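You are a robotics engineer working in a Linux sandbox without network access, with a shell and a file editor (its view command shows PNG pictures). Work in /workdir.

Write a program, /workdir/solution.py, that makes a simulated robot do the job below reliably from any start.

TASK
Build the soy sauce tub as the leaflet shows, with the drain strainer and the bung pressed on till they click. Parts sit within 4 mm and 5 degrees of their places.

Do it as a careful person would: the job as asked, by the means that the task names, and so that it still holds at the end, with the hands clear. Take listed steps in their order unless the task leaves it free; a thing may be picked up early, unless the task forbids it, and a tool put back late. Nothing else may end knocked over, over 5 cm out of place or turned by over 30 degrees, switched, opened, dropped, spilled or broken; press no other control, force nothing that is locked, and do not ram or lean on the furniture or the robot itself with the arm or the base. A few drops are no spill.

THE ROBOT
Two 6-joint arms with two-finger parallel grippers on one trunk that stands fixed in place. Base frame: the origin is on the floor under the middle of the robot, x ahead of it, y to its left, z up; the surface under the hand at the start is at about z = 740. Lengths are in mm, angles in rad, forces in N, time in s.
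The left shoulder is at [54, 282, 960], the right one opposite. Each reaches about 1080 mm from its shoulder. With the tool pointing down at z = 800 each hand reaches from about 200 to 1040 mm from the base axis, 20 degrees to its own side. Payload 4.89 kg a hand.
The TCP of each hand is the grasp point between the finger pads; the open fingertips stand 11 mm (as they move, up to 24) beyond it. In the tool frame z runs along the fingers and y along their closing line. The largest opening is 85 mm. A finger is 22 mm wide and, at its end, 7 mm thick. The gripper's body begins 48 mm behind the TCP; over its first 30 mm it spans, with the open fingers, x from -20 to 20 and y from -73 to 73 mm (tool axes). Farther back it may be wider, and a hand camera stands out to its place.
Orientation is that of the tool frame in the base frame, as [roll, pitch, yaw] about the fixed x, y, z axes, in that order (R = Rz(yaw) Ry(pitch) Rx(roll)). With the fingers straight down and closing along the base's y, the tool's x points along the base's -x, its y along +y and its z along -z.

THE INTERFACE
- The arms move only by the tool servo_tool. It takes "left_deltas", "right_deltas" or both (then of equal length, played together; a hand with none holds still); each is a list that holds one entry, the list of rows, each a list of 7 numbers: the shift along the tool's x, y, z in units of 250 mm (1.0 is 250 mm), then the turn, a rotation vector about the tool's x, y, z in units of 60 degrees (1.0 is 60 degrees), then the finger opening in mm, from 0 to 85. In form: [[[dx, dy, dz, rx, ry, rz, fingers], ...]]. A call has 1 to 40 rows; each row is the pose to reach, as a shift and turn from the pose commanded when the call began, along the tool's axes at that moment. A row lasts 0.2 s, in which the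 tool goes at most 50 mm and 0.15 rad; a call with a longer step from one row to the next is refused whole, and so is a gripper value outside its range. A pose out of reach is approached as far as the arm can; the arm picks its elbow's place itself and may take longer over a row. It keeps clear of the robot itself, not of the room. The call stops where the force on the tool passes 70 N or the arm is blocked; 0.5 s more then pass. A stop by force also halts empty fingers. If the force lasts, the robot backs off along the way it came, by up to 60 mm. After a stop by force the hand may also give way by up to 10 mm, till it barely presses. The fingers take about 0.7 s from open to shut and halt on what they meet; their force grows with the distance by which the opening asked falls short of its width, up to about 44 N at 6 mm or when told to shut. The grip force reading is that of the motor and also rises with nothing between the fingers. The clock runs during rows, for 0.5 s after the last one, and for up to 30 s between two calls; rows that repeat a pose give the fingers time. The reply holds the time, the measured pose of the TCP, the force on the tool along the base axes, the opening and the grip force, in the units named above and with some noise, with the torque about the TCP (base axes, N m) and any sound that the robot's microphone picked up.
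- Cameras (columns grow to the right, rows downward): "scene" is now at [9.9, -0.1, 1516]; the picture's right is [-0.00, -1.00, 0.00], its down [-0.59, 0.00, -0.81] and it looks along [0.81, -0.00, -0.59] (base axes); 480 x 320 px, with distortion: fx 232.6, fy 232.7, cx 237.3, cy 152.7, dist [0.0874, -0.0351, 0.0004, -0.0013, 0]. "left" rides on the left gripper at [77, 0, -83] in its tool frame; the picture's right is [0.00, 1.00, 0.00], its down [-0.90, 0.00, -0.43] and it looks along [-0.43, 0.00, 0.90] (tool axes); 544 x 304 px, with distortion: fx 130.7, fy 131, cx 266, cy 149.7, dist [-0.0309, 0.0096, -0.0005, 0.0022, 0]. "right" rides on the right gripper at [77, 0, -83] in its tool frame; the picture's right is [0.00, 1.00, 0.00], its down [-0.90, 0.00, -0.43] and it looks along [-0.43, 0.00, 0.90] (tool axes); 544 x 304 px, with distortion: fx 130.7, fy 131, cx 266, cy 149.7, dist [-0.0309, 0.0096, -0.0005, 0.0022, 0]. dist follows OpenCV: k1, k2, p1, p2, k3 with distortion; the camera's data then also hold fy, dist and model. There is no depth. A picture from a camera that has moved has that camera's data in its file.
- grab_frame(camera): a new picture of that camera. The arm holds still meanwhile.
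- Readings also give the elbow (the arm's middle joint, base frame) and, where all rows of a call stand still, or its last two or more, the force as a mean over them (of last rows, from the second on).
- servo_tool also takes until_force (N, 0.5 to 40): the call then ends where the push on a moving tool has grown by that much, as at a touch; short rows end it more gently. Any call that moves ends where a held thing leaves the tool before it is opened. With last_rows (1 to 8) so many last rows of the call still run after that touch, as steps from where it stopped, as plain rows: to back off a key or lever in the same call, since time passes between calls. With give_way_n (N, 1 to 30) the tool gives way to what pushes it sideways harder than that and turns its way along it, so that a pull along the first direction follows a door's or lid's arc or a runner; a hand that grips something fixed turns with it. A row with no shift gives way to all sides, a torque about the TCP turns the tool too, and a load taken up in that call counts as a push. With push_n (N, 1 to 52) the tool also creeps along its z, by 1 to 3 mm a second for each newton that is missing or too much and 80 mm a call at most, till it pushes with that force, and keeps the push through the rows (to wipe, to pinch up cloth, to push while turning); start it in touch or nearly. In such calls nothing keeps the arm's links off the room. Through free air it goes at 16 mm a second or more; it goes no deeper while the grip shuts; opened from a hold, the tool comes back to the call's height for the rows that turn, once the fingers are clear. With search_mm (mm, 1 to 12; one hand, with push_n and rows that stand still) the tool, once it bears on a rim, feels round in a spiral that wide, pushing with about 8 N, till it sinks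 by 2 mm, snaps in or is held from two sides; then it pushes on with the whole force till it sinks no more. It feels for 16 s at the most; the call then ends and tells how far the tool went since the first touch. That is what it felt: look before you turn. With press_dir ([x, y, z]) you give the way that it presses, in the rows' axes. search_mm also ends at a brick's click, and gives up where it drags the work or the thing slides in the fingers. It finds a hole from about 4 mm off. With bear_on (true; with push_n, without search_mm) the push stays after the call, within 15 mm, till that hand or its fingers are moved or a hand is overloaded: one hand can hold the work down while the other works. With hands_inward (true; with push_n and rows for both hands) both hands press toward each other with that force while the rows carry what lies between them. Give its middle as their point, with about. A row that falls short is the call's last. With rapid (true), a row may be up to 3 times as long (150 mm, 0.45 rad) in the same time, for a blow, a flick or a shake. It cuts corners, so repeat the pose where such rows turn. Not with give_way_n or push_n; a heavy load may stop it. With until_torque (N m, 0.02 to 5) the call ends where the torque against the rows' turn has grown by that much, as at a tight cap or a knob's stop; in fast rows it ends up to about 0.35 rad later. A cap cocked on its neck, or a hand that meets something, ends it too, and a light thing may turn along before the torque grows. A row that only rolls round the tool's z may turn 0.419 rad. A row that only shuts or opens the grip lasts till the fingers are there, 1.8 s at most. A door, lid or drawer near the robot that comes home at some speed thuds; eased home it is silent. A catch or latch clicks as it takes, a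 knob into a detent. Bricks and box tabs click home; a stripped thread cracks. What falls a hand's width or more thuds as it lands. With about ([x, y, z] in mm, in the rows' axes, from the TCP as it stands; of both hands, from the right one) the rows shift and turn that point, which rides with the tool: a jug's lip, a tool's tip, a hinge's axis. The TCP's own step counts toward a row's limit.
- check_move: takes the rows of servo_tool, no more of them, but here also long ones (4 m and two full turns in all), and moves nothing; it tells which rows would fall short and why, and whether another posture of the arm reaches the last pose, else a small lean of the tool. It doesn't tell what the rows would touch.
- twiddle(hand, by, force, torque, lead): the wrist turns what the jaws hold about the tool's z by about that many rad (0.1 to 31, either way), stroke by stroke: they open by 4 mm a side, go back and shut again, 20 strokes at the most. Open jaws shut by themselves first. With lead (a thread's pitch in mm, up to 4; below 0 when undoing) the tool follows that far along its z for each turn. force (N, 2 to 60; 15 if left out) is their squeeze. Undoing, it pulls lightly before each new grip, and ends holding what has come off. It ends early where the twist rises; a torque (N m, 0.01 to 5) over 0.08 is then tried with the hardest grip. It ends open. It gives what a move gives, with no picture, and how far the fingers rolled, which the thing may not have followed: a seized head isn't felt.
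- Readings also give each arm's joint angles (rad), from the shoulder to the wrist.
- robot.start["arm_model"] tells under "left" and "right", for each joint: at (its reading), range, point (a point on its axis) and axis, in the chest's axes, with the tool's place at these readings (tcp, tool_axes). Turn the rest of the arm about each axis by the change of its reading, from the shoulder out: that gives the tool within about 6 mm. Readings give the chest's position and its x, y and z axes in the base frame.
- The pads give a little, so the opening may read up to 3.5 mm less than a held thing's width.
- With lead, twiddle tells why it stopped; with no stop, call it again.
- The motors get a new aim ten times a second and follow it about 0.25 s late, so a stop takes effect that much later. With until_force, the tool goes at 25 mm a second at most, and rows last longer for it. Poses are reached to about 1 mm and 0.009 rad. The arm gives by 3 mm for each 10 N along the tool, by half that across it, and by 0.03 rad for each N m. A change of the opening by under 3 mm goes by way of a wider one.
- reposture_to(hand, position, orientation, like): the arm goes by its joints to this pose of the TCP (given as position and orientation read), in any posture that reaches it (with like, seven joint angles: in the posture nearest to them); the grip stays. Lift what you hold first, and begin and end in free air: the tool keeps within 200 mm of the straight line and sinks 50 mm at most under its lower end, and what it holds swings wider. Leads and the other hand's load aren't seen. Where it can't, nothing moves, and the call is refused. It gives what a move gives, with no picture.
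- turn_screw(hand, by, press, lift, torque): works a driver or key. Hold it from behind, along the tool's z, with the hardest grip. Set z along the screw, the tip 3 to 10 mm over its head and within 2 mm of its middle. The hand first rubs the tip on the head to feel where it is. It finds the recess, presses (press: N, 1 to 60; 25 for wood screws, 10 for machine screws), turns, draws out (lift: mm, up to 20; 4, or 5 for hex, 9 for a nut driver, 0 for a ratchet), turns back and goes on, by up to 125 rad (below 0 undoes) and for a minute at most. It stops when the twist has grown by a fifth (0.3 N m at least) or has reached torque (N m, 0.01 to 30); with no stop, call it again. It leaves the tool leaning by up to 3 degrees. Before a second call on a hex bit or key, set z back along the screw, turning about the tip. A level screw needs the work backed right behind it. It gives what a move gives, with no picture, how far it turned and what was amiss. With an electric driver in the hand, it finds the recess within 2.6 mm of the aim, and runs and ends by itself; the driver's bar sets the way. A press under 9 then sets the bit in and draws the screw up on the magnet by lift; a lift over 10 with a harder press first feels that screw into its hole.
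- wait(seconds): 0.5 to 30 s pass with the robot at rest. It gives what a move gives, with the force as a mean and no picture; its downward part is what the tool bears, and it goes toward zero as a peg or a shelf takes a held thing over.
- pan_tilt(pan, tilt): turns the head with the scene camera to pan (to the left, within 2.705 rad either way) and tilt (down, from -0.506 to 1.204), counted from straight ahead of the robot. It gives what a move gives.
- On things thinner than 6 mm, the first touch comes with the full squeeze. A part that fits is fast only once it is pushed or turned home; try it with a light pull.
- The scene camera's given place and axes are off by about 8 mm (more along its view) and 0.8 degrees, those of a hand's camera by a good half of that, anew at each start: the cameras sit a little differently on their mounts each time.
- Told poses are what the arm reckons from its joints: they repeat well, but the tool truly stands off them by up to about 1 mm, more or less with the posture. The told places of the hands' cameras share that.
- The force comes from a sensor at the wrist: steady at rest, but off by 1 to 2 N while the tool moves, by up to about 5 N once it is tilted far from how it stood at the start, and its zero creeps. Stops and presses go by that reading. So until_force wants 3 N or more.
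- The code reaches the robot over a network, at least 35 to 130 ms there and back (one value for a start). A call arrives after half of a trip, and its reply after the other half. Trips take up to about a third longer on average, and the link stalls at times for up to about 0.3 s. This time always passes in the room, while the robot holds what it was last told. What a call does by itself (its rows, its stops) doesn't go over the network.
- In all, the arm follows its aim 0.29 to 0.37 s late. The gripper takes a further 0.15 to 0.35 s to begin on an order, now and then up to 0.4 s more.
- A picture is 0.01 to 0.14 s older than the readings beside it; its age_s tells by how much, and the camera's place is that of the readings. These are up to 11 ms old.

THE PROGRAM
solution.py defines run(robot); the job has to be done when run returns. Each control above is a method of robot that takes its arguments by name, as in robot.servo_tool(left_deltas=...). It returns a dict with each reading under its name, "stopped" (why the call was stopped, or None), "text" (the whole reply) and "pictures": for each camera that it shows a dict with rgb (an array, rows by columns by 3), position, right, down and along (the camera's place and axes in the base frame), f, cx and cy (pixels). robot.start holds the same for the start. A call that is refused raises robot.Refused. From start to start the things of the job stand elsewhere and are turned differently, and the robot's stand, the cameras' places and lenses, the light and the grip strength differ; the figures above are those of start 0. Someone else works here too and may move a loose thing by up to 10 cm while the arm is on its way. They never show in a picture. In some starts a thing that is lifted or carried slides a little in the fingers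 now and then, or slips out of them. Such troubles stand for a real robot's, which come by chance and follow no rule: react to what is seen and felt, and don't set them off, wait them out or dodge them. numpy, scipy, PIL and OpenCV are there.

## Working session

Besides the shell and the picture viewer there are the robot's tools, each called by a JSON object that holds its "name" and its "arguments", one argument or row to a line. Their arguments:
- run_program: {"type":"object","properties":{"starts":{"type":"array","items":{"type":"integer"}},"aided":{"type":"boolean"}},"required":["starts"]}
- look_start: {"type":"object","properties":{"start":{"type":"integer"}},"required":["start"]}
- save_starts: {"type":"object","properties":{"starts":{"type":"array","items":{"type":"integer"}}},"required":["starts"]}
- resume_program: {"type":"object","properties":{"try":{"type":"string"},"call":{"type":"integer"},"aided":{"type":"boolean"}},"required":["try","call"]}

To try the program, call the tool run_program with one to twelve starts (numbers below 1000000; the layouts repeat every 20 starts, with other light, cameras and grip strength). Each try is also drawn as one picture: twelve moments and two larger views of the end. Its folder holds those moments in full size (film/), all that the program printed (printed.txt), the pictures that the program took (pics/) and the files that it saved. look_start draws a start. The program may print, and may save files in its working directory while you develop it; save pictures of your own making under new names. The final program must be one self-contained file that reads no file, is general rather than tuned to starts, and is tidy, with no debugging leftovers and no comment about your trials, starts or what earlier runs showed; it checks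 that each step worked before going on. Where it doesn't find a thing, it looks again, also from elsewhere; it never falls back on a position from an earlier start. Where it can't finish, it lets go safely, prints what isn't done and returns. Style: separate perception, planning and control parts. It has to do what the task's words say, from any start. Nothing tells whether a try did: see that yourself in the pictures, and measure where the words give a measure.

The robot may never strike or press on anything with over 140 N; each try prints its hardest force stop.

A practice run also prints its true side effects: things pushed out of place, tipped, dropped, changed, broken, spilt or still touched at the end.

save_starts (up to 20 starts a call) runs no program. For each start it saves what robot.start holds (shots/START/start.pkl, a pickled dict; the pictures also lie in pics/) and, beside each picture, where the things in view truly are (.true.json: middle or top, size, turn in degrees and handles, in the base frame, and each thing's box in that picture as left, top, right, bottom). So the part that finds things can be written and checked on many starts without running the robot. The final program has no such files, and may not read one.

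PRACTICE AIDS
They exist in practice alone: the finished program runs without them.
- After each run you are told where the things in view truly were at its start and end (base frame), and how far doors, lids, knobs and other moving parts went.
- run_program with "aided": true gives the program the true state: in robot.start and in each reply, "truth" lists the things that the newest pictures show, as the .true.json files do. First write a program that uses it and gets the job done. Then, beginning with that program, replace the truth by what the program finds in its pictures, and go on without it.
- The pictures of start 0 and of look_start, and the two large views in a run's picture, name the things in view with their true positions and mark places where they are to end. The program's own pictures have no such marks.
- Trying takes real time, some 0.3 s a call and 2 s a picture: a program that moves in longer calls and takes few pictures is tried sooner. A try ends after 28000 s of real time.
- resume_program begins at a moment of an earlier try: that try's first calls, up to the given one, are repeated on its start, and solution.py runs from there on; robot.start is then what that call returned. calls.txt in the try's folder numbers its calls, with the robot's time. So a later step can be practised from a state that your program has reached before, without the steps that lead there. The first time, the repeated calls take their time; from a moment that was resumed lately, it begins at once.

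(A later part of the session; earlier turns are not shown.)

```bash
cd /workdir && cat src/d_plan.py src/e_arm.py
```

```text
# ======================================================================================================
# Planning
# ======================================================================================================

class Stuck(Exception):
    """The job cannot go on."""


class Reach:
    """What one arm can reach, from the lengths of its links."""

    WRIST, HEEL, OFFSET, MOST_STRETCH, MOST_ROLL = 242.0, 100.0, 134.0, 806.0, 166.0

    def __init__(self, side):
        self.sign = 1 if side == "left" else -1
        self.root = np.array([60.0, 420.0 * self.sign, 960.0])

    def _wrist(self, positions, pointing):
        """The wrist's middle, the normal of the arm's plane and the axis of the wrist's middle joint."""
        wrist = positions - self.WRIST * pointing
        x, y, _ = (wrist - self.root).T
        swing = np.arctan2(y, x) + self.sign * np.arcsin(self.OFFSET / np.maximum(np.hypot(x, y), self.OFFSET))
        across = np.stack([-np.sin(swing), np.cos(swing), 0 * swing], -1)
        return wrist, across, unit(np.cross(pointing, across))

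    def posture(self, poses):
        """For each pose: the arm's stretch, the last joint's roll, and points in the wrist and forearm."""
        pointing = poses[:, :3, 2]
        wrist, across, axis = self._wrist(poses[:, :3, 3], pointing)
        heel = wrist - self.HEEL * axis
        forearm = heel + self.sign * self.OFFSET * across
        stretch = np.linalg.norm(forearm - self.root, axis=1)
        stretch[(np.abs(np.sum(pointing * across, 1)) > 0.93) | (stretch < 250)] = np.inf
        roll = np.degrees(np.arctan2(np.sum(poses[:, :3, 1] * axis, 1), -np.sum(poses[:, :3, 0] * axis, 1)))
        return stretch, roll, np.stack([wrist, heel, forearm, 0.8 * forearm + 0.2 * self.root], 1)

    def strain(self, poses):
        """A cost that grows toward the limits of the arm and is infinite beyond them."""
        stretch, roll, _ = self.posture(poses)
        cost = np.maximum(np.minimum(stretch, 1e4) - 760, 0) / 3 + np.maximum(np.abs(roll) - 140, 0) / 3
        return np.where((stretch < self.MOST_STRETCH) & (np.abs(roll) < self.MOST_ROLL), cost, np.inf)

    def poses(self, positions, pointing, roll):
        """Tool poses from where the TCP is, where the fingers point and the last joint's roll."""
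        axis, roll = self._wrist(positions, pointing)[2], np.radians(roll)[:, None]
        x = -np.cos(roll) * axis - np.sin(roll) * np.cross(pointing, axis)
        poses = np.tile(np.eye(4), (len(x), 1, 1))
        poses[:, :3] = np.stack([x, np.cross(pointing, x), pointing, positions], -1)
        return poses

    def between(self, start, end, shares):
        """Poses on the straight way from start to end, with the last joint kept within its range."""
        shares = np.asarray(shares, float)
        first, last = self.posture(np.array([start, end]))[1]
        return self.poses(start[:3, 3] + np.outer(shares, end[:3, 3] - start[:3, 3]),
                          unit(start[:3, 2] + np.outer(shares, end[:3, 2] - start[:3, 2])),
                          first + shares * (last - first))

    def extent(self, start, end):
        """The length of that way, and the angle by which the tool turns on it."""
        poses = self.between(start, end, np.linspace(0, 1, 9))
        turns = Rotation.from_matrix(poses[:-1, :3, :3].transpose(0, 2, 1) @ poses[1:, :3, :3]).magnitude()
        return np.linalg.norm(end[:3, 3] - start[:3, 3]), 8 * np.degrees(turns.max())

    def leg(self, start, end, step):
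        """That way as rows that start and end gently."""
        length, angle = self.extent(start, end)
        rows = max(length / step, angle / 8.2)
        speeds = np.ones(1) if rows < 0.5 else np.r_[0.5, np.ones(int(np.ceil(rows)) - 1), 0.5]
        return self.between(start, end, np.cumsum(speeds) / speeds.sum())


class Room:
    """How high everything on the table stands, in cells of 1 mm."""

    CORNER, SIZE, LEAFLET = np.array([400.0, -700.0]), (800, 1400), 975.0

    def __init__(self, things, floor=TRAY):
        """things are (shape, pose); behind them all the leaflet leans back."""
        self.heights, self.grown = np.full(self.SIZE, floor, np.float32), {}
        solids = [apply(pose, np.vstack([block.low, block.high])) for shape, pose in things for block in shape.blocks]
        for corners in sorted(solids, key=lambda corners: corners[:, 2].max()):
            outline = cv2.convexHull(np.round(16 * (corners[:, :2] - self.CORNER)[:, ::-1]).astype(np.int32))
            cv2.fillConvexPoly(self.heights, outline, max(floor, corners[:, 2].max()), shift=4)
        slope = TABLE + 1.73 * (np.arange(self.SIZE[0]) + self.CORNER[0] - self.LEAFLET)
        self.heights = np.maximum(self.heights, np.minimum(slope, 1010)[:, None].astype(np.float32))

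    def spare(self, points, margin):
        """How high the points are above whatever stands within the margin of them."""
        if margin not in self.grown:
            kernel = cv2.getStructuringElement(cv2.MORPH_ELLIPSE if margin < 8 else cv2.MORPH_RECT,
                                               (2 * margin + 1,) * 2)
            self.grown[margin] = cv2.dilate(self.heights, kernel)
        cells = np.clip((points[..., :2] - self.CORNER + 0.5).astype(int), 0, np.array(self.SIZE) - 1)
        return points[..., 2] - self.grown[margin][cells[..., 0], cells[..., 1]]

    def allows(self, reach, poses, skin, margin, above=None):
        """Whether the arm reaches all these poses, with the skin that far from everything."""
        poses = np.reshape(poses, (-1, 4, 4))
        if np.isinf(reach.strain(poses)).any() or self.spare(reach.posture(poses)[2], 55).min() < 68:
            return False
        points = skin @ poses[:, :3, :3].transpose(0, 2, 1) + poses[:, None, :3, 3]
        return self.spare(points, margin).min() >= (margin if above is None else above)


def plan_route(reach, room, start, goal, skin):
    """Stations of a free way from start to goal: straight up, across and straight down. None if there is none."""
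    def stations(pose, margin):
        lifted = [raised(pose, height) for height in (0, 15, 30, 50, 75, 105, 140, 180, 225)]
        return [pose for pose in lifted if room.allows(reach, pose, skin, margin)]

    def is_free(first, second, margin):
        length, angle = reach.extent(first, second)
        shares = np.linspace(0, 1, 3 + int((length + 2.5 * angle) / 12))
        return all(room.allows(reach, reach.between(first, second, part), skin, margin)
                   for part in (shares[::4], shares))

    def length(way):
        return np.linalg.norm(np.diff([pose[:3, 3] for pose in way], axis=0), axis=1).sum()

    for margin in (12, 6):
        ways = []
        for first, last in itertools.product(stations(start, margin), stations(goal, margin)):
            ways.append([start, first, last, goal])
            middle = reach.between(first, last, [0.5])[0]
            for back, up in ((0, 60), (90, 20), (180, 60)):
                ways.append([start, first, shift(-back, 0, up) @ middle, last, goal])
        ways.sort(key=lambda way: length(way) + 60 * len(way))
        for way in ways[:12] + ways[12::len(ways) // 30 + 1]:
            if all(is_free(*pair, margin) for pair in zip(way[1:-2], way[2:-1])):
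                return [pose for before, pose in zip(way, way[1:]) if not np.allclose(before, pose)]
    return None


def plan_look(reach, room, skin, point, distance, roll=0.0, lean=0, origin=CAMERA):
    """A free pose with the point that far ahead of the origin, a place on the hand; None if there is none.

    The hand leans back toward its shoulder by `lean`, or by as much more as it needs to get there.
    """
    outward = unit((point - reach.root) * [1, 1, 0])
    for more, farther in itertools.product(range(0, 45, 5), (0, 20, 45, 80)):
        angle = np.radians(lean + more)
        pointing = np.sin(angle) * outward - [0, 0, np.cos(angle)]
        pose = reach.poses((point - (distance + farther) * pointing)[None], pointing[None], [roll])[0]
        pose = pose @ shift(*-origin[:3])
        if room.allows(reach, pose, skin, 12) and reach.strain(pose[None])[0] < 12:
            return pose
    return None


class Step:
    """One part's way into the tub.

    It ends at `place`, in the tub's frame. The hand brings it to the entry, which lies `aside` from the mouth
    of its seat, then to the mouth, and pushes it in by `depth` along `way` with up to `force`; all are in the
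    part's frame. A hoop is let go `slide` above its place.
    """

    def __init__(self, name, kind, place, depth, force, way=(0, 0, -1), aside=(0, 0, 6), slide=0.0, clicks=False):
        self.name, self.kind, self.place, self.depth, self.force = name, kind, place, depth, force
        self.way, self.aside, self.slide, self.clicks = np.array(way, float), np.array(aside, float), slide, clicks

    def stations(self, tub):
        """The part's pose where it is let go, and the shifts from there to the mouth and to the entry."""
        target = raised(tub @ self.place, self.slide)
        mouth = -(self.depth + 3) * self.way
        return target, shift(*target[:3, :3] @ mouth), shift(*target[:3, :3] @ (mouth + self.aside))


def stave_steps(angles):
    """Each stave comes in from the side where no neighbour stands yet, the last one from outside."""
    steps, taken = [], set()
    for angle in angles:
        left, right = (angle + 30) % 360 in taken, (angle - 30) % 360 in taken
        aside = (30, 0, 6) if left and right else (4, 18 * (right - left), 6)
        steps.append(Step(f"stave {len(steps) + 1}", STAVE, slot_pose(angle), 14, 10, aside=aside))
        taken.add(angle % 360)
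    return steps


LEAFLET = [
    Step("drain strainer", STRAINER, shift(z=DRUM_TOP), 9, 9, clicks=True),
    Step("drip dish", DISH, shift(DISH_PLACE, 0, BOARD_TOP), 3.5, 4),
    Step("spigot", SPIGOT, shift(-DRUM_RADIUS, 0, SPIGOT_HEIGHT), 30, 4, way=(1, 0, 0), aside=(-8, 0, 0)),
    Step("spigot key", KEY, shift(-DRUM_RADIUS - 20, 0, SPIGOT_HEIGHT + 9), 16, 5),
    *stave_steps((0, -30, -60, -90, 30, 60, 90, 120, 150, 240, 210, 180)),
    Step("broad hoop", BROAD_HOOP, shift(z=DRUM_TOP), 14, 4, slide=STAVE_TOP - 14),
    Step("narrow hoop", NARROW_HOOP, shift(z=DRUM_TOP + STAVE_STEP), 7, 4, slide=STAVE_TOP - STAVE_STEP - 7),
    Step("lid", LID, shift(z=DRUM_TOP + STAVE_TOP), 7, 6),
    Step("bung", BUNG, shift(z=DRUM_TOP + STAVE_TOP + 8), 14, 9, clicks=True),
]


class Carry:
    """A plan for one part: which arm takes it with which grip (tool is in the part's frame), and by how much
    the part is turned on its place, as its symmetry allows."""

    def __init__(self, arm, thing, grip, tool, spin):
        self.arm, self.thing, self.grip, self.tool, self.spin = arm, thing, grip, tool, spin

    def skin(self):
        return np.vstack([hand_skin(self.grip.width), apply(inverse(self.tool), self.thing.kind.skin)])

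    def hover(self):
        """The pose from which the part is looked at, with the fingertips just above it."""
        pick = self.thing.pose @ self.tool
        lowest = apply(pick, hand_skin(self.grip.opening))[:, 2].min()
        return raised(pick, apply(self.thing.pose, self.thing.kind.skin)[:, 2].max() + 14 - lowest)


def carry_options(arm, thing, target, entry):
    """The ways in which the arm might carry the thing, judged by reach alone, as (cost, carry)."""
    kind, strain = thing.kind, arm.reach.strain
    spins = np.array([turn(z=angle) for angle in range(0, 360, kind.symmetry or 15)])
    for grip in kind.grips:
        tools = grip.tools
        picks, places = thing.pose @ tools, (target @ spins[:, None] @ tools).reshape(-1, 4, 4)
        costs = strain(picks) + strain(shift(z=45) @ picks) + np.degrees(np.arccos(np.clip(-tools[:, 2, 2], -1, 1))) / 2
        costs += np.maximum(65 - np.linalg.norm((tools @ CAMERA)[:, :2] - grip.middle, axis=1), 0) / 3
        costs += 0.1 * max(0, -arm.reach.sign * thing.pose[1, 3])
        rolls = [arm.reach.posture(poses)[1] for poses in (arm.aim[None], picks, places)]
        costs = np.tile(costs + np.abs(rolls[1] - rolls[0]) / 40, len(spins))
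        costs += np.abs(np.tile(rolls[1], len(spins)) - rolls[2]) / 40
        costs += strain(places) + strain(shift(z=30) @ entry @ places)
        for index in np.argsort(costs)[:min(1200 // len(kind.grips), np.isfinite(costs).sum())]:
            yield costs[index], Carry(arm, thing, grip, tools[index % len(tools)], spins[index // len(tools)])


def plan_carry(arms, bench, things, target, mouth, entry):
    """The easiest carry of one of the things to the target, with the hand clear of everything on the way.

    Things that lie far from both arms are preferred, as they get harder to use the fuller the tub is.
    """
    trials, room_without = [], functools.lru_cache(3)(bench.room)
    for thing in things:
        far = min(np.linalg.norm((thing.pose[:3, 3] - arm.reach.root)[:2]) for arm in arms)
        for cost, carry in itertools.chain(*(carry_options(arm, thing, target, entry) for arm in arms)):
            trials += [(cost + penalty - 0.2 * far, margin, carry) for margin, penalty in ((5, 0), (2, 8), (1, 20))]
    room, refused = bench.room(), set()
    at_target = room_without(things[0]) if len(things) == 1 else room
    for _, margin, carry in sorted(trials, key=lambda trial: trial[0]):
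        reach, grip, place = carry.arm.reach, carry.grip, target @ carry.spin @ carry.tool
        way_in = [place, mouth @ place, blend(mouth @ place, entry @ place, 0.5), entry @ place]
        if (carry not in refused and at_target.allows(reach, place, hand_skin(grip.release), margin, 1)
                and at_target.allows(reach, way_in, hand_skin(grip.width), margin, 1)):
            pick, around = carry.thing.pose @ carry.tool, room_without(carry.thing)
            if around.allows(reach, pick, hand_skin(grip.opening), margin, 1):
                if (plan_route(reach, around, pick, entry @ place, carry.skin())
                        and plan_route(reach, room, carry.arm.aim, carry.hover(), hand_skin(grip.opening))):
                    return carry
                refused.add(carry)
                if len(refused) > 25:
                    break
    return None


# ======================================================================================================
# Control
# ======================================================================================================

class Arm:
    """One arm: the pose it was last told to take (aim), and what it reads."""

    def __init__(self, robot, side, sounds):
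        self.robot, self.side, self.sounds = robot, side, sounds
        self.camera = Camera()
        self.read(robot.start)
        self.aim, self.reach = self.pose, Reach(side)
        self.opening = float(np.clip(self.gap, 0, 85))

    def listen(self, reply):
        for heard in re.findall(r"heard: (.*)", reply["text"]):
            self.sounds += re.findall(r"\w+", heard)
            note("heard", heard)
        return reply

    def read(self, reply):
        self.reply = self.listen(reply)
        self.pose = shift(*reply[self.side + "_position"])
        self.pose[:3, :3] = Rotation.from_euler("xyz", reply[self.side + "_orientation"]).as_matrix()
        self.force = np.array(reply[self.side + "_force"])
        self.gap = reply[self.side + "_finger_gap"]

    def rows(self, poses):
        steps = [difference(self.aim, pose) for pose in poses]
        return [[*(step[:3] / 250).tolist(), *(step[3:] / 60).tolist(), float(self.opening)] for step in steps]

    def send(self, poses, **options):
        """Plays one row for each pose; tells whether the call ran to its end."""
        self.read(self.robot.servo_tool(**{self.side + "_deltas": [self.rows(poses)]}, **options))
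        finished = self.reply["stopped"] is None
        note_stop(self)
        travel = np.linalg.norm(difference(self.aim, poses[-1]))
        resting = len(poses) > 1 and poses[-1] is poses[-2]
        if not finished or "push_n" in options:
            self.aim = self.pose
        else:
            self.aim = blend(poses[-1], self.pose, min(1.0, travel / 40) if resting else 0.0)
        return finished

    def follow(self, poses, **options):
        """Plays any number of rows, in as few calls as the interface allows."""
        poses = list(poses)
        while poses:
            count = 1
            while count < min(len(poses), 40) and np.linalg.norm(difference(self.aim, poses[count])[3:]) < 160:
                count += 1
            if not self.send(poses[:count], **options):
                return False
            poses = poses[count:]
        return True

    def move(self, *goals, step=48.0, rest=0, **options):
        """Goes straight from goal to goal, by at most `step` mm a row."""
        poses = [self.aim]
        for goal in goals:
            poses += list(self.reach.leg(poses[-1], goal, step))
        return self.follow(poses[1:] + poses[-1:] * rest, **options)

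    def set_fingers(self, opening):
        self.opening = opening
        self.send([self.aim] * 2)

    def look(self):
        picture = self.listen(self.robot.grab_frame(camera=self.side))["pictures"][self.side]
        keep_view(self, picture)
        return View(picture, self.pose, self.gap, self.camera)
```

```bash
cd /workdir && cat src/f_job.py src/y_dbg.py src/z_run.py build.sh; cat fake.py sim.py dev.py
```

```text
# ======================================================================================================
# The job
# ======================================================================================================

class Lost(Exception):
    """The part at hand is not where it was thought to be."""


class Job:
    KIT = ((LID, 1), (BROAD_HOOP, 1), (NARROW_HOOP, 1), (DISH, 1), (BUNG, 1), (SPIGOT, 1), (STRAINER, 1), (KEY, 1),
           (STAVE, 12))
    VIEWS = {"right": ((700, -350), (870, -350), (820, -40)), "left": ((700, 300), (870, 330), (870, 150), (700, 130))}
    MORE_VIEWS = ((620, -200), (780, -480), (920, -200), (620, 0), (780, 240), (620, 420), (920, 440), (940, 60))
    POKES = ((0, 0), (0, 1.4), (0, -1.4), (1.3, 0), (-1.3, 0), (1.3, 1.8), (-1.3, -1.8), (1.3, -1.8), (-1.3, 1.8),
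             (0, 3), (0, -3))

    def __init__(self, robot):
        self.sounds, self.bench = [], Bench()
        self.arms = [Arm(robot, side, self.sounds) for side in ("right", "left")]
        self.parked = set()

    # Getting about ------------------------------------------------------------------------------------

    def travel(self, arm, goal, room, skin=None, rest=1):
        """Takes the arm to the goal on a free way; tells whether it got there."""
        skin = hand_skin(round(arm.opening)) if skin is None else skin
        way = plan_route(arm.reach, room, arm.aim, goal, skin)
        if way is None:
            raise Stuck(f"the {arm.side} arm finds no free way")
        self.parked.discard(arm)
        return arm.move(*way, rest=rest) and np.linalg.norm(difference(goal, arm.pose)) < 5

    def park(self, arm, room):
        if arm not in self.parked:
            self.travel(arm, shift(500, 480 * arm.reach.sign, 1020) @ turn(y=180), room, rest=0)
            self.parked.add(arm)

    def make_way(self, arm, room):
        for other in self.arms:
            if other is not arm:
                self.park(other, room)

    def look_at(self, arm, room, point, distance=250, **how):
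        """A picture of the point, in a list; the list is empty where the arm can't get a view of it."""
        pose = plan_look(arm.reach, room, hand_skin(85), np.array(point, float), distance, **how)
        if pose is None:
            return []
        self.make_way(arm, room)
        arm.opening = 85
        self.travel(arm, pose, room)
        return [arm.look()]

    def arm_near(self, point):
        return self.arms[int(point[1] > 0)]

    # Finding things -----------------------------------------------------------------------------------

    def survey(self):
        """Finds the tub, calibrates both cameras on it and finds the parts."""
        high, views = Room([], TRAY + 130), []
        for arm in self.arms:
            for point in self.VIEWS[arm.side]:
                views += self.look_at(arm, high, (*point, TRAY))
            if self.bench.tub is None:
                self.locate_tub(views[-1:], high)
            views += self.calibrate(arm, high)
        for point in self.MORE_VIEWS:
            for kind, count in self.KIT:
                if len(self.bench.loose(kind)) < count:
                    self.bench.find(kind, count - len(self.bench.loose(kind)), views, [raised(kind.laid_out, TRAY)])
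            if len(self.bench.things) == sum(count for _, count in self.KIT):
                return
            views += self.look_at(self.arm_near(point), high, (*point, TRAY))

    def locate_tub(self, views, room):
        for point in ((760, -120), (760, 80), (900, -120), (900, 80), None):
            fit = self.bench.find_tub(views)
            note("tub found", fit.support, fit.pose[:2, 3], heading(fit.pose))
            if fit.support >= Bench.SURE:
                return self.bench.set_tub(fit.pose)
            if point:
                views = self.look_at(self.arm_near(point), room, (*point, TRAY)) or views
        raise Stuck("the tub bottom is nowhere to be seen")

    def calibrate(self, arm, room):
        for _ in range(3):
            views = []
            for roll, lean in ((0, 40), (-80, 15), (0, 15), (80, 15)):
                views += self.look_at(arm, room, apply(self.bench.tub, (0, 0, DRUM_TOP)), 90, roll=roll, lean=lean,
                                      origin=np.zeros(3))
            fit = calibrate(views, self.bench.tub)
            note("calibrated", fit.support, arm.camera.mount_error, fit.pose[:3, 3], heading(fit.pose))
            if fit.support > 0.8:
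                self.bench.set_tub(upright(*fit.pose[:2, 3], TABLE, heading(fit.pose)))
                return views
            arm.camera = Camera()
            self.locate_tub(self.look_at(arm, room, self.bench.tub[:3, 3]), room)
        raise Stuck(f"the {arm.side} camera can't be calibrated on the tub bottom")

    def find_again(self, kind, near):
        """Looks for a part round the point where it was last known, then over the whole table."""
        room, views = Room(self.bench.solids(), TRAY + 40), []
        rests = [raised(kind.laid_out, level) for level in (TRAY, TABLE)]
        x, y = near[:2]
        rounds = [[(x - 50, y - 45), (x + 20, y + 45)], [(x - 110, y + 70), (x + 70, y - 70)],
                  self.VIEWS["left"], self.VIEWS["right"], self.MORE_VIEWS[:4], self.MORE_VIEWS[4:]]
        for points in rounds:
            for point in points:
                arm = self.arm_near(near if points in rounds[:2] else point)
                views += self.look_at(arm, room, (*point, TRAY), 270)
            if self.bench.find(kind, 1, views, rests):
                return
        raise Stuck(f"a {kind.name} is nowhere to be seen")

    # Handling one part --------------------------------------------------------------------------------

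    def pick(self, carry):
        arm, thing, grip = carry.arm, carry.thing, carry.grip
        room = self.bench.room()
        self.make_way(arm, room)
        arm.opening = grip.opening
        self.travel(arm, carry.hover(), room)
        fit = examine(thing.kind, thing.pose, [arm.look()], self.bench.solids(thing), (2, 2, 0.3, 0, 0, 2))
        note("before pick", fit.support, difference(thing.pose, fit.pose))
        if fit.support < 0.4:
            raise Lost
        thing.pose = fit.pose
        pick = thing.pose @ carry.tool
        if not arm.move(raised(pick, carry.hover()[2, 3] - pick[2, 3] - 12), pick, step=10, rest=1, until_force=8):
            raise Lost
        arm.set_fingers(0)
        note("gripped", arm.gap, arm.pose[:3, 3] - pick[:3, 3], arm.force)
        if abs(arm.gap - grip.width) > min(3.0, 0.6 * grip.width):
            arm.set_fingers(grip.opening)
            raise Lost
        carry.tool = inverse(thing.pose) @ arm.pose

    def check_hold(self, carry):
        if carry.arm.gap < 0.4 * carry.grip.width:
            carry.thing.pose = carry.arm.pose @ inverse(carry.tool)
            note("DROPPED", carry.thing.pose[:3, 3], carry.arm.reply["text"][-300:])
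            raise Lost

    def bring(self, carry, step):
        """Carries the part to its entry, and measures there where the tub is and how the part sits in the hand."""
        arm, thing = carry.arm, carry.thing
        target, _, entry = step.stations(self.bench.tub)
        arrived = self.travel(arm, entry @ target @ carry.spin @ carry.tool, self.bench.room(thing), carry.skin())
        self.check_hold(carry)
        if not arrived:
            raise Stuck(f"the {arm.side} arm was stopped on its way to the tub")
        self.measure(carry)

    def measure(self, carry):
        arm, thing = carry.arm, carry.thing
        view, expected = arm.look(), arm.pose @ inverse(carry.tool)
        fit = examine_held(thing.kind, expected, view, self.bench.solids(thing))
        note("in hand", fit.support, difference(expected, fit.pose))
        thing.pose = fit.pose if fit.support > 0.4 else expected
        carry.tool = inverse(thing.pose) @ arm.pose
        if not self.bench.check_tub(view):
            note("TUB MOVED?")

    def seat(self, carry, step):
        """Pushes the part into its seat, trying round about where it meets the rim; tells whether it is in."""
        arm = carry.arm
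        for count, poke in enumerate(self.POKES):
            target, mouth, _ = step.stations(self.bench.tub)
            way = target[:3, :3] @ step.way
            sideways = np.cross(way, target[:3, 1]) * poke[0] + target[:3, 1] * poke[1]
            place = shift(*sideways) @ target @ carry.spin @ carry.tool
            if count == 0:
                arm.move(mouth @ place, step=8, rest=1, until_force=6)
            else:
                arm.move(mouth @ place, step=8, rest=1)
            note("mouth", arm.pose[:3, 3] - (mouth @ place)[:3, 3], arm.force)
            for force in (step.force, 1.7 * step.force):
                arm.move(shift(*way * (0 if step.slide else 8)) @ place, step=5, until_force=force)
                self.check_hold(carry)
                short = (place[:3, 3] - arm.pose[:3, 3]) @ way
                note("seat", count, force, short, arm.pose[:3, 3] - place[:3, 3], arm.force)
                if short < 2.2:
                    return True
                if short > step.depth - 0.4:
                    break
            if count % 3 == 0:
                arm.move(shift(*way * -6) @ mouth @ place, step=8, rest=1)
                self.measure(carry)
        return False

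    def let_go(self, carry):
        arm, thing = carry.arm, carry.thing
        thing.pose = arm.pose @ inverse(carry.tool)
        arm.set_fingers(carry.grip.release)
        arm.move(carry.hover(), step=15, rest=1)

    def build_in(self, step):
        """Does one step of the leaflet."""
        for _ in range(5):
            if not self.bench.loose(step.kind):
                self.find_again(step.kind, self.bench.tub[:3, 3])
            carry = plan_carry(self.arms, self.bench, self.bench.loose(step.kind), *step.stations(self.bench.tub))
            if carry is None:
                raise Stuck(f"no hand can bring the {step.kind.name} to its place")
            thing = carry.thing
            note("==", step.name, carry.arm.side, thing.pose[:2, 3], 180 - tilt(carry.tool), carry.arm.reply["time_s"])
            try:
                self.pick(carry)
                self.bring(carry, step)
                if not self.seat(carry, step):
                    raise Stuck(f"the {step.name} won't go in")
                self.let_go(carry)
                thing.pose, thing.built_in = self.bench.tub @ step.place @ carry.spin, True
                fit = examine(thing.kind, thing.pose, [carry.arm.look()], self.bench.solids(thing), (1, 1, 1, 1, 1, 1))
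                note("after", fit.support, difference(thing.pose, fit.pose))
                return
            except Lost:
                self.bench.things.remove(thing)
                self.find_again(thing.kind, thing.pose[:3, 3])
        raise Stuck(f"the {step.name} can't be got hold of")

    def run(self):
        to_do = list(LEAFLET)
        try:
            self.survey()
            while to_do:
                self.build_in(to_do[0])
                to_do.pop(0)
            for arm in self.arms:
                self.park(arm, self.bench.room())
            print("The tub is built.")
        except Stuck as trouble:
            print(f"Stopped: {trouble}. Not done: {', '.join(step.name for step in to_do)}.")


import pickle
np.set_printoptions(precision=1, suppress=True, linewidth=170)
VIEW_COUNT = itertools.count()


def note(*items):
    with open("log.txt", "a") as file:
        print(*["%.2f" % item if isinstance(item, (float, np.floating)) else item for item in items], file=file)


def note_stop(arm):
    stop = arm.reply["stopped"]
    if stop and "as much as was asked" not in stop:
        note("STOP", stop, arm.force)


def keep_view(arm, picture):
    number = next(VIEW_COUNT)
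    note("  view", number, arm.reply["time_s"])
    pickle.dump(dict(picture, tool=arm.pose, gap=arm.gap, side=arm.side, camera=vars(arm.camera)), open(f"v{number}.pkl", "wb"))


def run(robot):
    Job(robot).run()
#!/bin/bash
cd /workdir; cat src/[a-y]_*.py ${1:-src/z_run.py} > solution.py; python -m py_compile solution.py && wc -l solution.py
"""kinematic stand-in for the robot: checks row limits and counts time"""
import pickle,numpy as np
from scipy.spatial.transform import Rotation as Ro
class Fake:
    class Refused(Exception): pass
    def __init__(s,st):
        s.start=pickle.load(open(f'/workdir/shots/{st}/start.pkl','rb')); s.rep=dict(s.start); s.t=0
    def servo_tool(s,**k):
        for side in ('left','right'):
            if side+'_deltas' not in k: continue
            rows=np.array(k[side+'_deltas'][0]); assert 1<=len(rows)<=40
            P=np.vstack([np.zeros(3),rows[:,:3]*250]); Q=Ro.from_rotvec(np.vstack([np.zeros(3),rows[:,3:6]*np.pi/3]))
            assert np.linalg.norm(np.diff(P,axis=0),axis=1).max()<=50,'step'; assert (Q[:-1].inv()*Q[1:]).magnitude().max()<=.15,('turn',(Q[:-1].inv()*Q[1:]).magnitude().max())
            R=Ro.from_euler('xyz',s.rep[side+'_orientation']); s.rep[side+'_position']=list(s.rep[side+'_position']+R.apply(P[-1])); s.rep[side+'_orientation']=list((R*Q[-1]).as_euler('xyz'))
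            s.rep[side+'_finger_gap']=rows[-1,6]
        s.t+=.2*len(rows)+.6; s.rep['time_s']=s.t; return dict(s.rep)
    def grab_frame(s,camera): return s.start
"""planning check with a kinematic robot and true positions"""
import os,sys,time,json; sys.path.insert(0,'/workdir'); from fake import Fake
exec(open('/workdir/solution.py').read()); exec(open('/workdir/x/lib.py').read()); os.makedirs('/tmp/f',exist_ok=True)
LOG=[]
note=lambda *a:LOG.append(a); keep_view=lambda *a:None
examine=lambda k,p,*a:Fit(p,1); examine_held=examine; Bench.check_tub=lambda *a:True; Arm.look=lambda s:None
_pc=plan_carry
def plan_carry(*a):
    global CUR,SLOW; t=time.time(); CUR=_pc(*a); SLOW=max(SLOW,time.time()-t); return CUR
_sf=Arm.set_fingers
def sf(s,o): _sf(s,o); s.gap=max(o,CUR.grip.width)
Arm.set_fingers=sf; Job.check_hold=lambda *a:None
_seat=Job.seat
def seat(s,c,st):
    r=_seat(s,c,st); c.arm.move(st.stations(s.bench.tub)[0]@c.spin@c.tool); return r
Job.seat=seat
for st in map(int,sys.argv[1:]):
    t=json.load(open(f'/workdir/shots/{st}/pics/000_scene.true.json'))['things'][0]
    tub,T=oracle(upright(*t['centre'][:2],740,t['yaw']+90)@shift(36))
    def survey(s): s.bench.tub,s.bench.things=tub,T
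    Job.survey=survey; r=Fake(st); LOG.clear(); SLOW=0; t0=time.process_time(); run(r)
    print(st,tub[:2,3],t['yaw']+90,'sim %.0f cpu %.0f slowest %.1f'%(r.t,time.process_time()-t0,SLOW),' '.join('%s%.0f'%(l[2][0],l[4])+('(%d%d)'%(l[3][0]>860,round((l[3][1]-115)/48)) if 'stave' in l[1] else '') for l in LOG if l[0]=='=='))
import pickle,glob,sys,os
from PIL import Image
from mont import mont
for f in sorted(glob.glob('/workdir/src/[a-y]_*.py')): exec(compile(open(f).read(),f,'exec'))
np.set_printoptions(precision=2,suppress=True,linewidth=170)
MOUNT=np.eye(4); MOUNT[:3,:3]=Rotation.from_matrix(np.array([[0,1,0],[-.903,0,-.4297],[-.4297,0,.903]]).T).as_matrix(); MOUNT[:3,3]=77,0,-83
H2={'right':np.array([1.057, -3.512, 3.21, 0.57*.573, -0.018*.573, -0.492*.573]),'left':np.array([3.736, 2.914, 5.36, 0.144*.573, -0.248*.573, -0.478*.573])}
def cam(m):
    c=Camera(); c.mount_error=m; return c
def V2(n,run='runs/006_start2'):
    p=pickle.load(open(f'{run}/{n}.pkl','rb'))
    side=p.get('side') or ('left' if n.split('_')[0] in('lid','bung','dish','stave') else 'right')
    v=View(p,np.eye(4),p.get('gap',85),cam(H2[side])); v.tool=v.told@inverse(MOUNT); return v
def overlay(view,items,s=5,size=None,name='',reach=1.5,cen=None,gamma=.7,screens=()):
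    E=[(Edges(view,sh,po,reach,screens),po) for sh,po in items]
    uv=np.concatenate([view.project(apply(po,e.points)) for e,po in E])
    if not len(uv): uv=np.concatenate([view.project(apply(po,sh.points)) for sh,po in items])
    c=(uv.min(0)+uv.max(0))/2 if cen is None else view.project(np.array(cen,float))
    if s is None: s=min(np.array(size)/(np.ptp(uv,axis=0)+14))
    size=size or (400,400)
    M=np.array([[-s,0,s*c[0]+size[0]/2],[0,-s,s*c[1]+size[1]/2]])
    im=cv2.warpAffine(view.rgb,M,size,flags=cv2.INTER_CUBIC)
    im=np.ascontiguousarray((255*np.clip(im,0,1)**gamma).astype(np.uint8))
    for e,po in E:
        if not len(e.points): continue
        m=e.misses(inverse(view.pose)@po)
        for q,ok in zip(view.project(apply(po,e.points))@M[:,:2].T+M[:,2],(np.abs(m)<.7)&(e.strength>.05)):
            cv2.circle(im,(int(q[0]*16),int(q[1]*16)),14,(0,255,255) if ok else (255,0,255),-1,cv2.LINE_AA,4)
    cv2.putText(im,name,(3,12),0,.45,(255,0,0),1)
    return im
def show(ims,cols=4,out='v/a.png'): mont(ims,out=out,cols=cols,crop=None,s=1,rot=False)
def fitdims(make,views,x0,spread,reaches=(2.5,2,1.5,1.5,1.2)):
    """make(x)->(shape,pose); linearised by re-matching nearest points"""
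    x=np.array(x0,float); spread=np.array(spread,float)
    for reach in reaches:
        sh,po=make(x); E=[Edges(v,sh,po,reach) for v in views]; W=apply(po,sh.points)
        D=[]
        for k in range(len(x)):
            s2,p2=make(x+1e-4*np.eye(len(x))[k]); W2=apply(p2,s2.points)
            from scipy.spatial import cKDTree
            d,j=cKDTree(W2).query(W); D.append((W2[j]-W)/1e-4*(d<1e-2)[:,None])
        D=np.array(D); xl=x.copy()
        def res(y):
            Wy=W+np.tensordot(y-xl,D,1)
            return np.concatenate([np.sum((e.view.project(Wy[e.index])-e.found)*e.across,1) for e in E])
        x,cov=solve(res,x,spread,np.concatenate([e.weight for e in E]),.5*reach,np.array(x0,float))
    return x,np.sqrt(np.diag(cov))
import json,time
def startviews(st):
    d=pickle.load(open(f'shots/{st}/start.pkl','rb')); out=[]
    for s in ('left','right'):
        v=View(d['pictures'][s],np.eye(4),85,Camera()); v.tool=v.told@inverse(MOUNT); out.append(v)
    return out
def truetub(st):
    t=json.load(open(f'shots/{st%20}/pics/000_scene.true.json'))['things'][0]
    return upright(*t['centre'][:2],740,t['yaw']+90)@shift(36)
def loadview(f,m):
    p=pickle.load(open(f,'rb')); return View(p,p['tool'],p['gap'],m)
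def survey(st):
    r=f'runs/011_start{st}'; S=[];C=[]; tubs=[]
    for side in ('right','left'):
        m=Camera(); c=[loadview(f,m) for f in sorted(glob.glob(f'{r}/{side}_c*.pkl'))]; tubs.append(calibrate(c,truetub(st)).pose)
        C+=c; S+=[loadview(f,m) for f in sorted(glob.glob(f'{r}/{side}_s*.pkl'))]
    return S,C,tubs
```

```bash
cd /workdir && ./build.sh && cp solution.py /tmp/sol_v1.py && (OMP_NUM_THREADS=1 nohup python sim.py 1 3 4 5 6 7 8 9 10 11 13 14 15 16 17 18 19 > /tmp/sim_all.txt 2>&1 &) ; sleep 2; free -m; nproc; cat x/lib.py | head -60
```

```text
1307 solution.py
               total        used        free      shared  buff/cache   available
Mem:            3984         394        3539          13         268        3589
Swap:              0           0           0
2

import pickle
np.set_printoptions(precision=2,suppress=True,linewidth=170)
DOWN=turn(y=180)
def keep(arm,name):
    pic=arm.robot.grab_frame(camera=arm.side)['pictures'][arm.side]; pic['side']=arm.side; pic['gap']=arm.gap; pic['tool']=arm.pose
    pickle.dump(pic,open(name+'.pkl','wb'))
def extra(arm):
    return ' | '.join(l for l in arm.reply['text'].split('\n') if not l.startswith(('left_','right_','time_s','chest','head','truth','left j','right j','stopped')))[:400]
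def say(arm,name,ref=None):
    d=arm.pose[:3,3]-(ref if ref is not None else arm.aim)[:3,3]
    print(name,'t%.0f'%arm.reply['time_s'],'d',d,'f',arm.force,'gap',arm.gap,(arm.reply['stopped'] or '')[:60],extra(arm))

def oracle(tub=upright(860.1,-33.15,740,-5.15)):
    T=[Thing(STRAINER,upright(903.7,-413.3,750)),Thing(DISH,upright(738,135,750)),Thing(SPIGOT,upright(788.3,-381.3,768.4,90)),Thing(KEY,upright(688.5,-409.9,768)),
       Thing(BROAD_HOOP,upright(871,-263,750)),Thing(NARROW_HOOP,upright(701,-263,750)),Thing(LID,upright(698.6,294.8,757)),Thing(BUNG,upright(663,165,764))]
    T+=[Thing(STAVE,upright(x,115+48*k,764)) for x in (818,913) for k in range(6)]
    return tub,T
def room_of(tub,T,without=None): return Room([(TUB,tub)]+[(t.kind.shape,t.pose) for t in T if t is not without])
ORDER=[0,-30,-60,-90,30,60,90,120,150,240,210,180]
def steps():
    S=[(STRAINER,shift(z=72),(0,0,16)),(DISH,shift(DISH_PLACE,0,14),(0,0,12)),(SPIGOT,shift(-83,0,44),(-38,0,0)),(KEY,shift(-103,0,54),(0,0,24))]
    done=set()
    for a in ORDER:
        l,r=(a+30)%360 in done,(a-30)%360 in done
        S.append((STAVE,slot_pose(a),(30,0,17) if l and r else (3,-16,17) if l else (3,16,17) if r else (0,0,20))); done.add(a%360)
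    return S+[(BROAD_HOOP,shift(z=182-14),(0,0,22)),(NARROW_HOOP,shift(z=182-6),(0,0,14)),(LID,shift(z=182),(0,0,15)),(BUNG,shift(z=190),(0,0,22))]
def choose(arms,tub,T,kind,target,off):
    target=tub@target; entry=shift(*(target[:3,:3]@np.array(off,float)))
    C=[c for t in T if t.kind is kind and not t.built_in for c in [plan_carry(arms,room_of(tub,T,t),t,target,entry)] if c]
    return (min(C,key=lambda c:c.cost) if C else None),entry
```

{"name": "run_program", "arguments": {
  "starts": [2,0,12]
}}

```text
start 2: the program ran to its end; ended at 132 s after 81 calls; force stops 0; side effects: tub dish is still touched; picture: runs/012_start2/film.png
truly, at the start (base frame, mm): tub bottom middle [824.0, -30.0, 780.0], turned -95.0 degrees; stave middle [820.0, 355.0, 812.0], turned -90.0 degrees; stave middle [820.0, 307.0, 812.0], turned -90.0 degrees; stave middle [820.0, 259.0, 812.0], turned -90.0 degrees; stave middle [820.0, 211.0, 812.0], turned -90.0 degrees; stave middle [820.0, 163.0, 812.0], turned -90.0 degrees; stave middle [820.0, 115.0, 812.0], turned -90.0 degrees; stave middle [915.0, 355.0, 812.0], turned -90.0 degrees; stave middle [915.0, 307.0, 812.0], turned -90.0 degrees; stave middle [915.0, 259.0, 812.0], turned -90.0 degrees; stave middle [915.0, 211.0, 812.0], turned -90.0 degrees; stave middle [915.0, 163.0, 812.0], turned -90.0 degrees; stave middle [915.0, 115.0, 812.0], turned -90.0 degrees; broad hoop middle [871.0, -263.0, 763.0], turned -90.0 degrees; narrow hoop middle [701.0, -263.0, 758.0], turned -90.0 degrees; drip dish middle [738.0, 135.0, 757.0], turned -90.0 degrees
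truly, at the end (base frame, mm): tub bottom middle [824.0, -30.0, 780.0], turned -95.0 degrees; stave middle [820.0, 355.0, 812.0], turned -90.0 degrees; stave middle [820.0, 307.0, 812.0], turned -90.0 degrees; stave middle [820.0, 259.0, 812.0], turned -90.0 degrees; stave middle [820.0, 211.0, 812.0], turned -90.0 degrees; stave middle [820.0, 163.0, 812.0], turned -90.0 degrees; stave middle [820.0, 115.0, 812.0], turned -90.0 degrees; stave middle [915.0, 355.0, 812.0], turned -90.0 degrees; stave middle [915.0, 307.0, 812.0], turned -90.0 degrees; stave middle [915.0, 259.0, 812.0], turned -90.0 degrees; stave middle [915.0, 211.0, 812.0], turned -90.0 degrees; stave middle [915.0, 163.0, 812.0], turned -90.0 degrees; stave middle [915.0, 115.0, 812.0], turned -90.0 degrees; broad hoop middle [871.0, -263.0, 763.0], turned -90.0 degrees; narrow hoop middle [701.0, -263.0, 758.0], turned -90.0 degrees; drip dish middle [741.0, -24.0, 767.0], turned -94.0 degrees
Stopped: the drip dish won't go in. Not done: drip dish, spigot, spigot key, stave 1, stave 2, stave 3, stave 4, stave 5, stave 6, stave 7, stave 8, stave 9, stave 10, stave 11, stave 12, broad hoop, narrow hoop, lid, bung.

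start 0: the program ran to its end; ended at 131 s after 81 calls; force stops 0; side effects: tub dish is still touched; picture: runs/012_start0/film.png
truly, at the start (base frame, mm): tub bottom middle [836.0, -36.0, 780.0], turned -81.0 degrees; stave middle [819.0, 354.0, 812.0], turned -90.0 degrees; stave middle [819.0, 306.0, 812.0], turned -90.0 degrees; stave middle [819.0, 258.0, 812.0], turned -90.0 degrees; stave middle [819.0, 210.0, 812.0], turned -90.0 degrees; stave middle [818.0, 162.0, 812.0], turned -90.0 degrees; stave middle [818.0, 114.0, 812.0], turned -90.0 degrees; stave middle [914.0, 354.0, 812.0], turned -90.0 degrees; stave middle [914.0, 306.0, 812.0], turned -90.0 degrees; stave middle [914.0, 258.0, 812.0], turned -90.0 degrees; stave middle [914.0, 210.0, 812.0], turned -90.0 degrees; stave middle [913.0, 162.0, 812.0], turned -90.0 degrees; stave middle [913.0, 114.0, 812.0], turned -90.0 degrees; broad hoop middle [868.0, -255.0, 763.0], turned -89.0 degrees; narrow hoop middle [698.0, -259.0, 758.0], turned -89.0 degrees; drip dish middle [736.0, 134.0, 757.0], turned -90.0 degrees
truly, at the end (base frame, mm): tub bottom middle [835.0, -36.0, 780.0], turned -81.0 degrees; stave middle [819.0, 354.0, 812.0], turned -90.0 degrees; stave middle [819.0, 306.0, 812.0], turned -90.0 degrees; stave middle [819.0, 258.0, 812.0], turned -90.0 degrees; stave middle [819.0, 210.0, 812.0], turned -90.0 degrees; stave middle [818.0, 162.0, 812.0], turned -90.0 degrees; stave middle [818.0, 114.0, 812.0], turned -90.0 degrees; stave middle [914.0, 354.0, 812.0], turned -90.0 degrees; stave middle [914.0, 306.0, 812.0], turned -90.0 degrees; stave middle [914.0, 258.0, 812.0], turned -90.0 degrees; stave middle [913.0, 162.0, 812.0],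 turned -90.0 degrees; stave middle [913.0, 114.0, 812.0], turned -90.0 degrees; broad hoop middle [868.0, -255.0, 763.0], turned -89.0 degrees; narrow hoop middle [698.0, -259.0, 758.0], turned -89.0 degrees; drip dish middle [755.0, -51.0, 768.0], turned -82.0 degrees; wooden tap middle [788.0, -384.0, 768.0], turned 1.0 degrees
Stopped: the drip dish won't go in. Not done: drip dish, spigot, spigot key, stave 1, stave 2, stave 3, stave 4, stave 5, stave 6, stave 7, stave 8, stave 9, stave 10, stave 11, stave 12, broad hoop, narrow hoop, lid, bung.

start 12: the program ran to its end; ended at 245 s after 144 calls; force stops 0; side effects: tub stave4 is still touched; picture: runs/012_start12/film.png
truly, at the start (base frame, mm): tub bottom middle [790.0, -73.0, 780.0], turned -90.0 degrees; stave middle [820.0, 355.0, 812.0], turned -90.0 degrees; stave middle [820.0, 307.0, 812.0], turned -90.0 degrees; stave middle [820.0, 259.0, 812.0], turned -90.0 degrees; stave middle [820.0, 211.0, 812.0], turned -90.0 degrees; stave middle [820.0, 163.0, 812.0], turned -90.0 degrees; stave middle [820.0, 115.0, 812.0], turned -90.0 degrees; stave middle [915.0, 355.0, 812.0], turned -90.0 degrees; stave middle [915.0, 307.0, 812.0], turned -90.0 degrees; stave middle [915.0, 259.0, 812.0], turned -90.0 degrees; stave middle [915.0, 211.0, 812.0], turned -90.0 degrees; stave middle [915.0, 163.0, 812.0], turned -90.0 degrees; stave middle [915.0, 115.0, 812.0], turned -90.0 degrees; broad hoop middle [871.0, -263.0, 763.0], turned -90.0 degrees; narrow hoop middle [701.0, -263.0, 758.0], turned -90.0 degrees; drip dish middle [738.0, 135.0, 757.0], turned -90.0 degrees
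truly, at the end (base frame, mm): tub bottom middle [789.0, -98.0, 780.0], turned -91.0 degrees; stave middle [820.0, 355.0, 812.0], turned -90.0 degrees; stave middle [820.0, 307.0, 812.0], turned -90.0 degrees; stave middle [820.0, 259.0, 812.0], turned -90.0 degrees; stave middle [820.0, 211.0, 812.0], turned -90.0 degrees; stave middle [825.0, -138.0, 874.0], turned 178.0 degrees; stave middle [820.0, 118.0, 812.0], turned -88.0 degrees; stave middle [915.0, 355.0, 812.0], turned -90.0 degrees; stave middle [915.0, 307.0, 812.0], turned -90.0 degrees; stave middle [915.0, 259.0, 812.0], turned -90.0 degrees; stave middle [915.0, 211.0, 812.0], turned -90.0 degrees; stave middle [915.0, 163.0, 812.0], turned -90.0 degrees; stave middle [915.0, 115.0, 812.0], turned -90.0 degrees; broad hoop middle [871.0, -271.0, 763.0], turned -91.0 degrees; narrow hoop middle [701.0, -267.0, 758.0], turned -91.0 degrees; drip dish middle [827.0, 51.0, 747.0], turned -18.0 degrees
Stopped: the stave 1 won't go in. Not done: stave 1, stave 2, stave 3, stave 4, stave 5, stave 6, stave 7, stave 8, stave 9, stave 10, stave 11, stave 12, broad hoop, narrow hoop, lid, bung.
```

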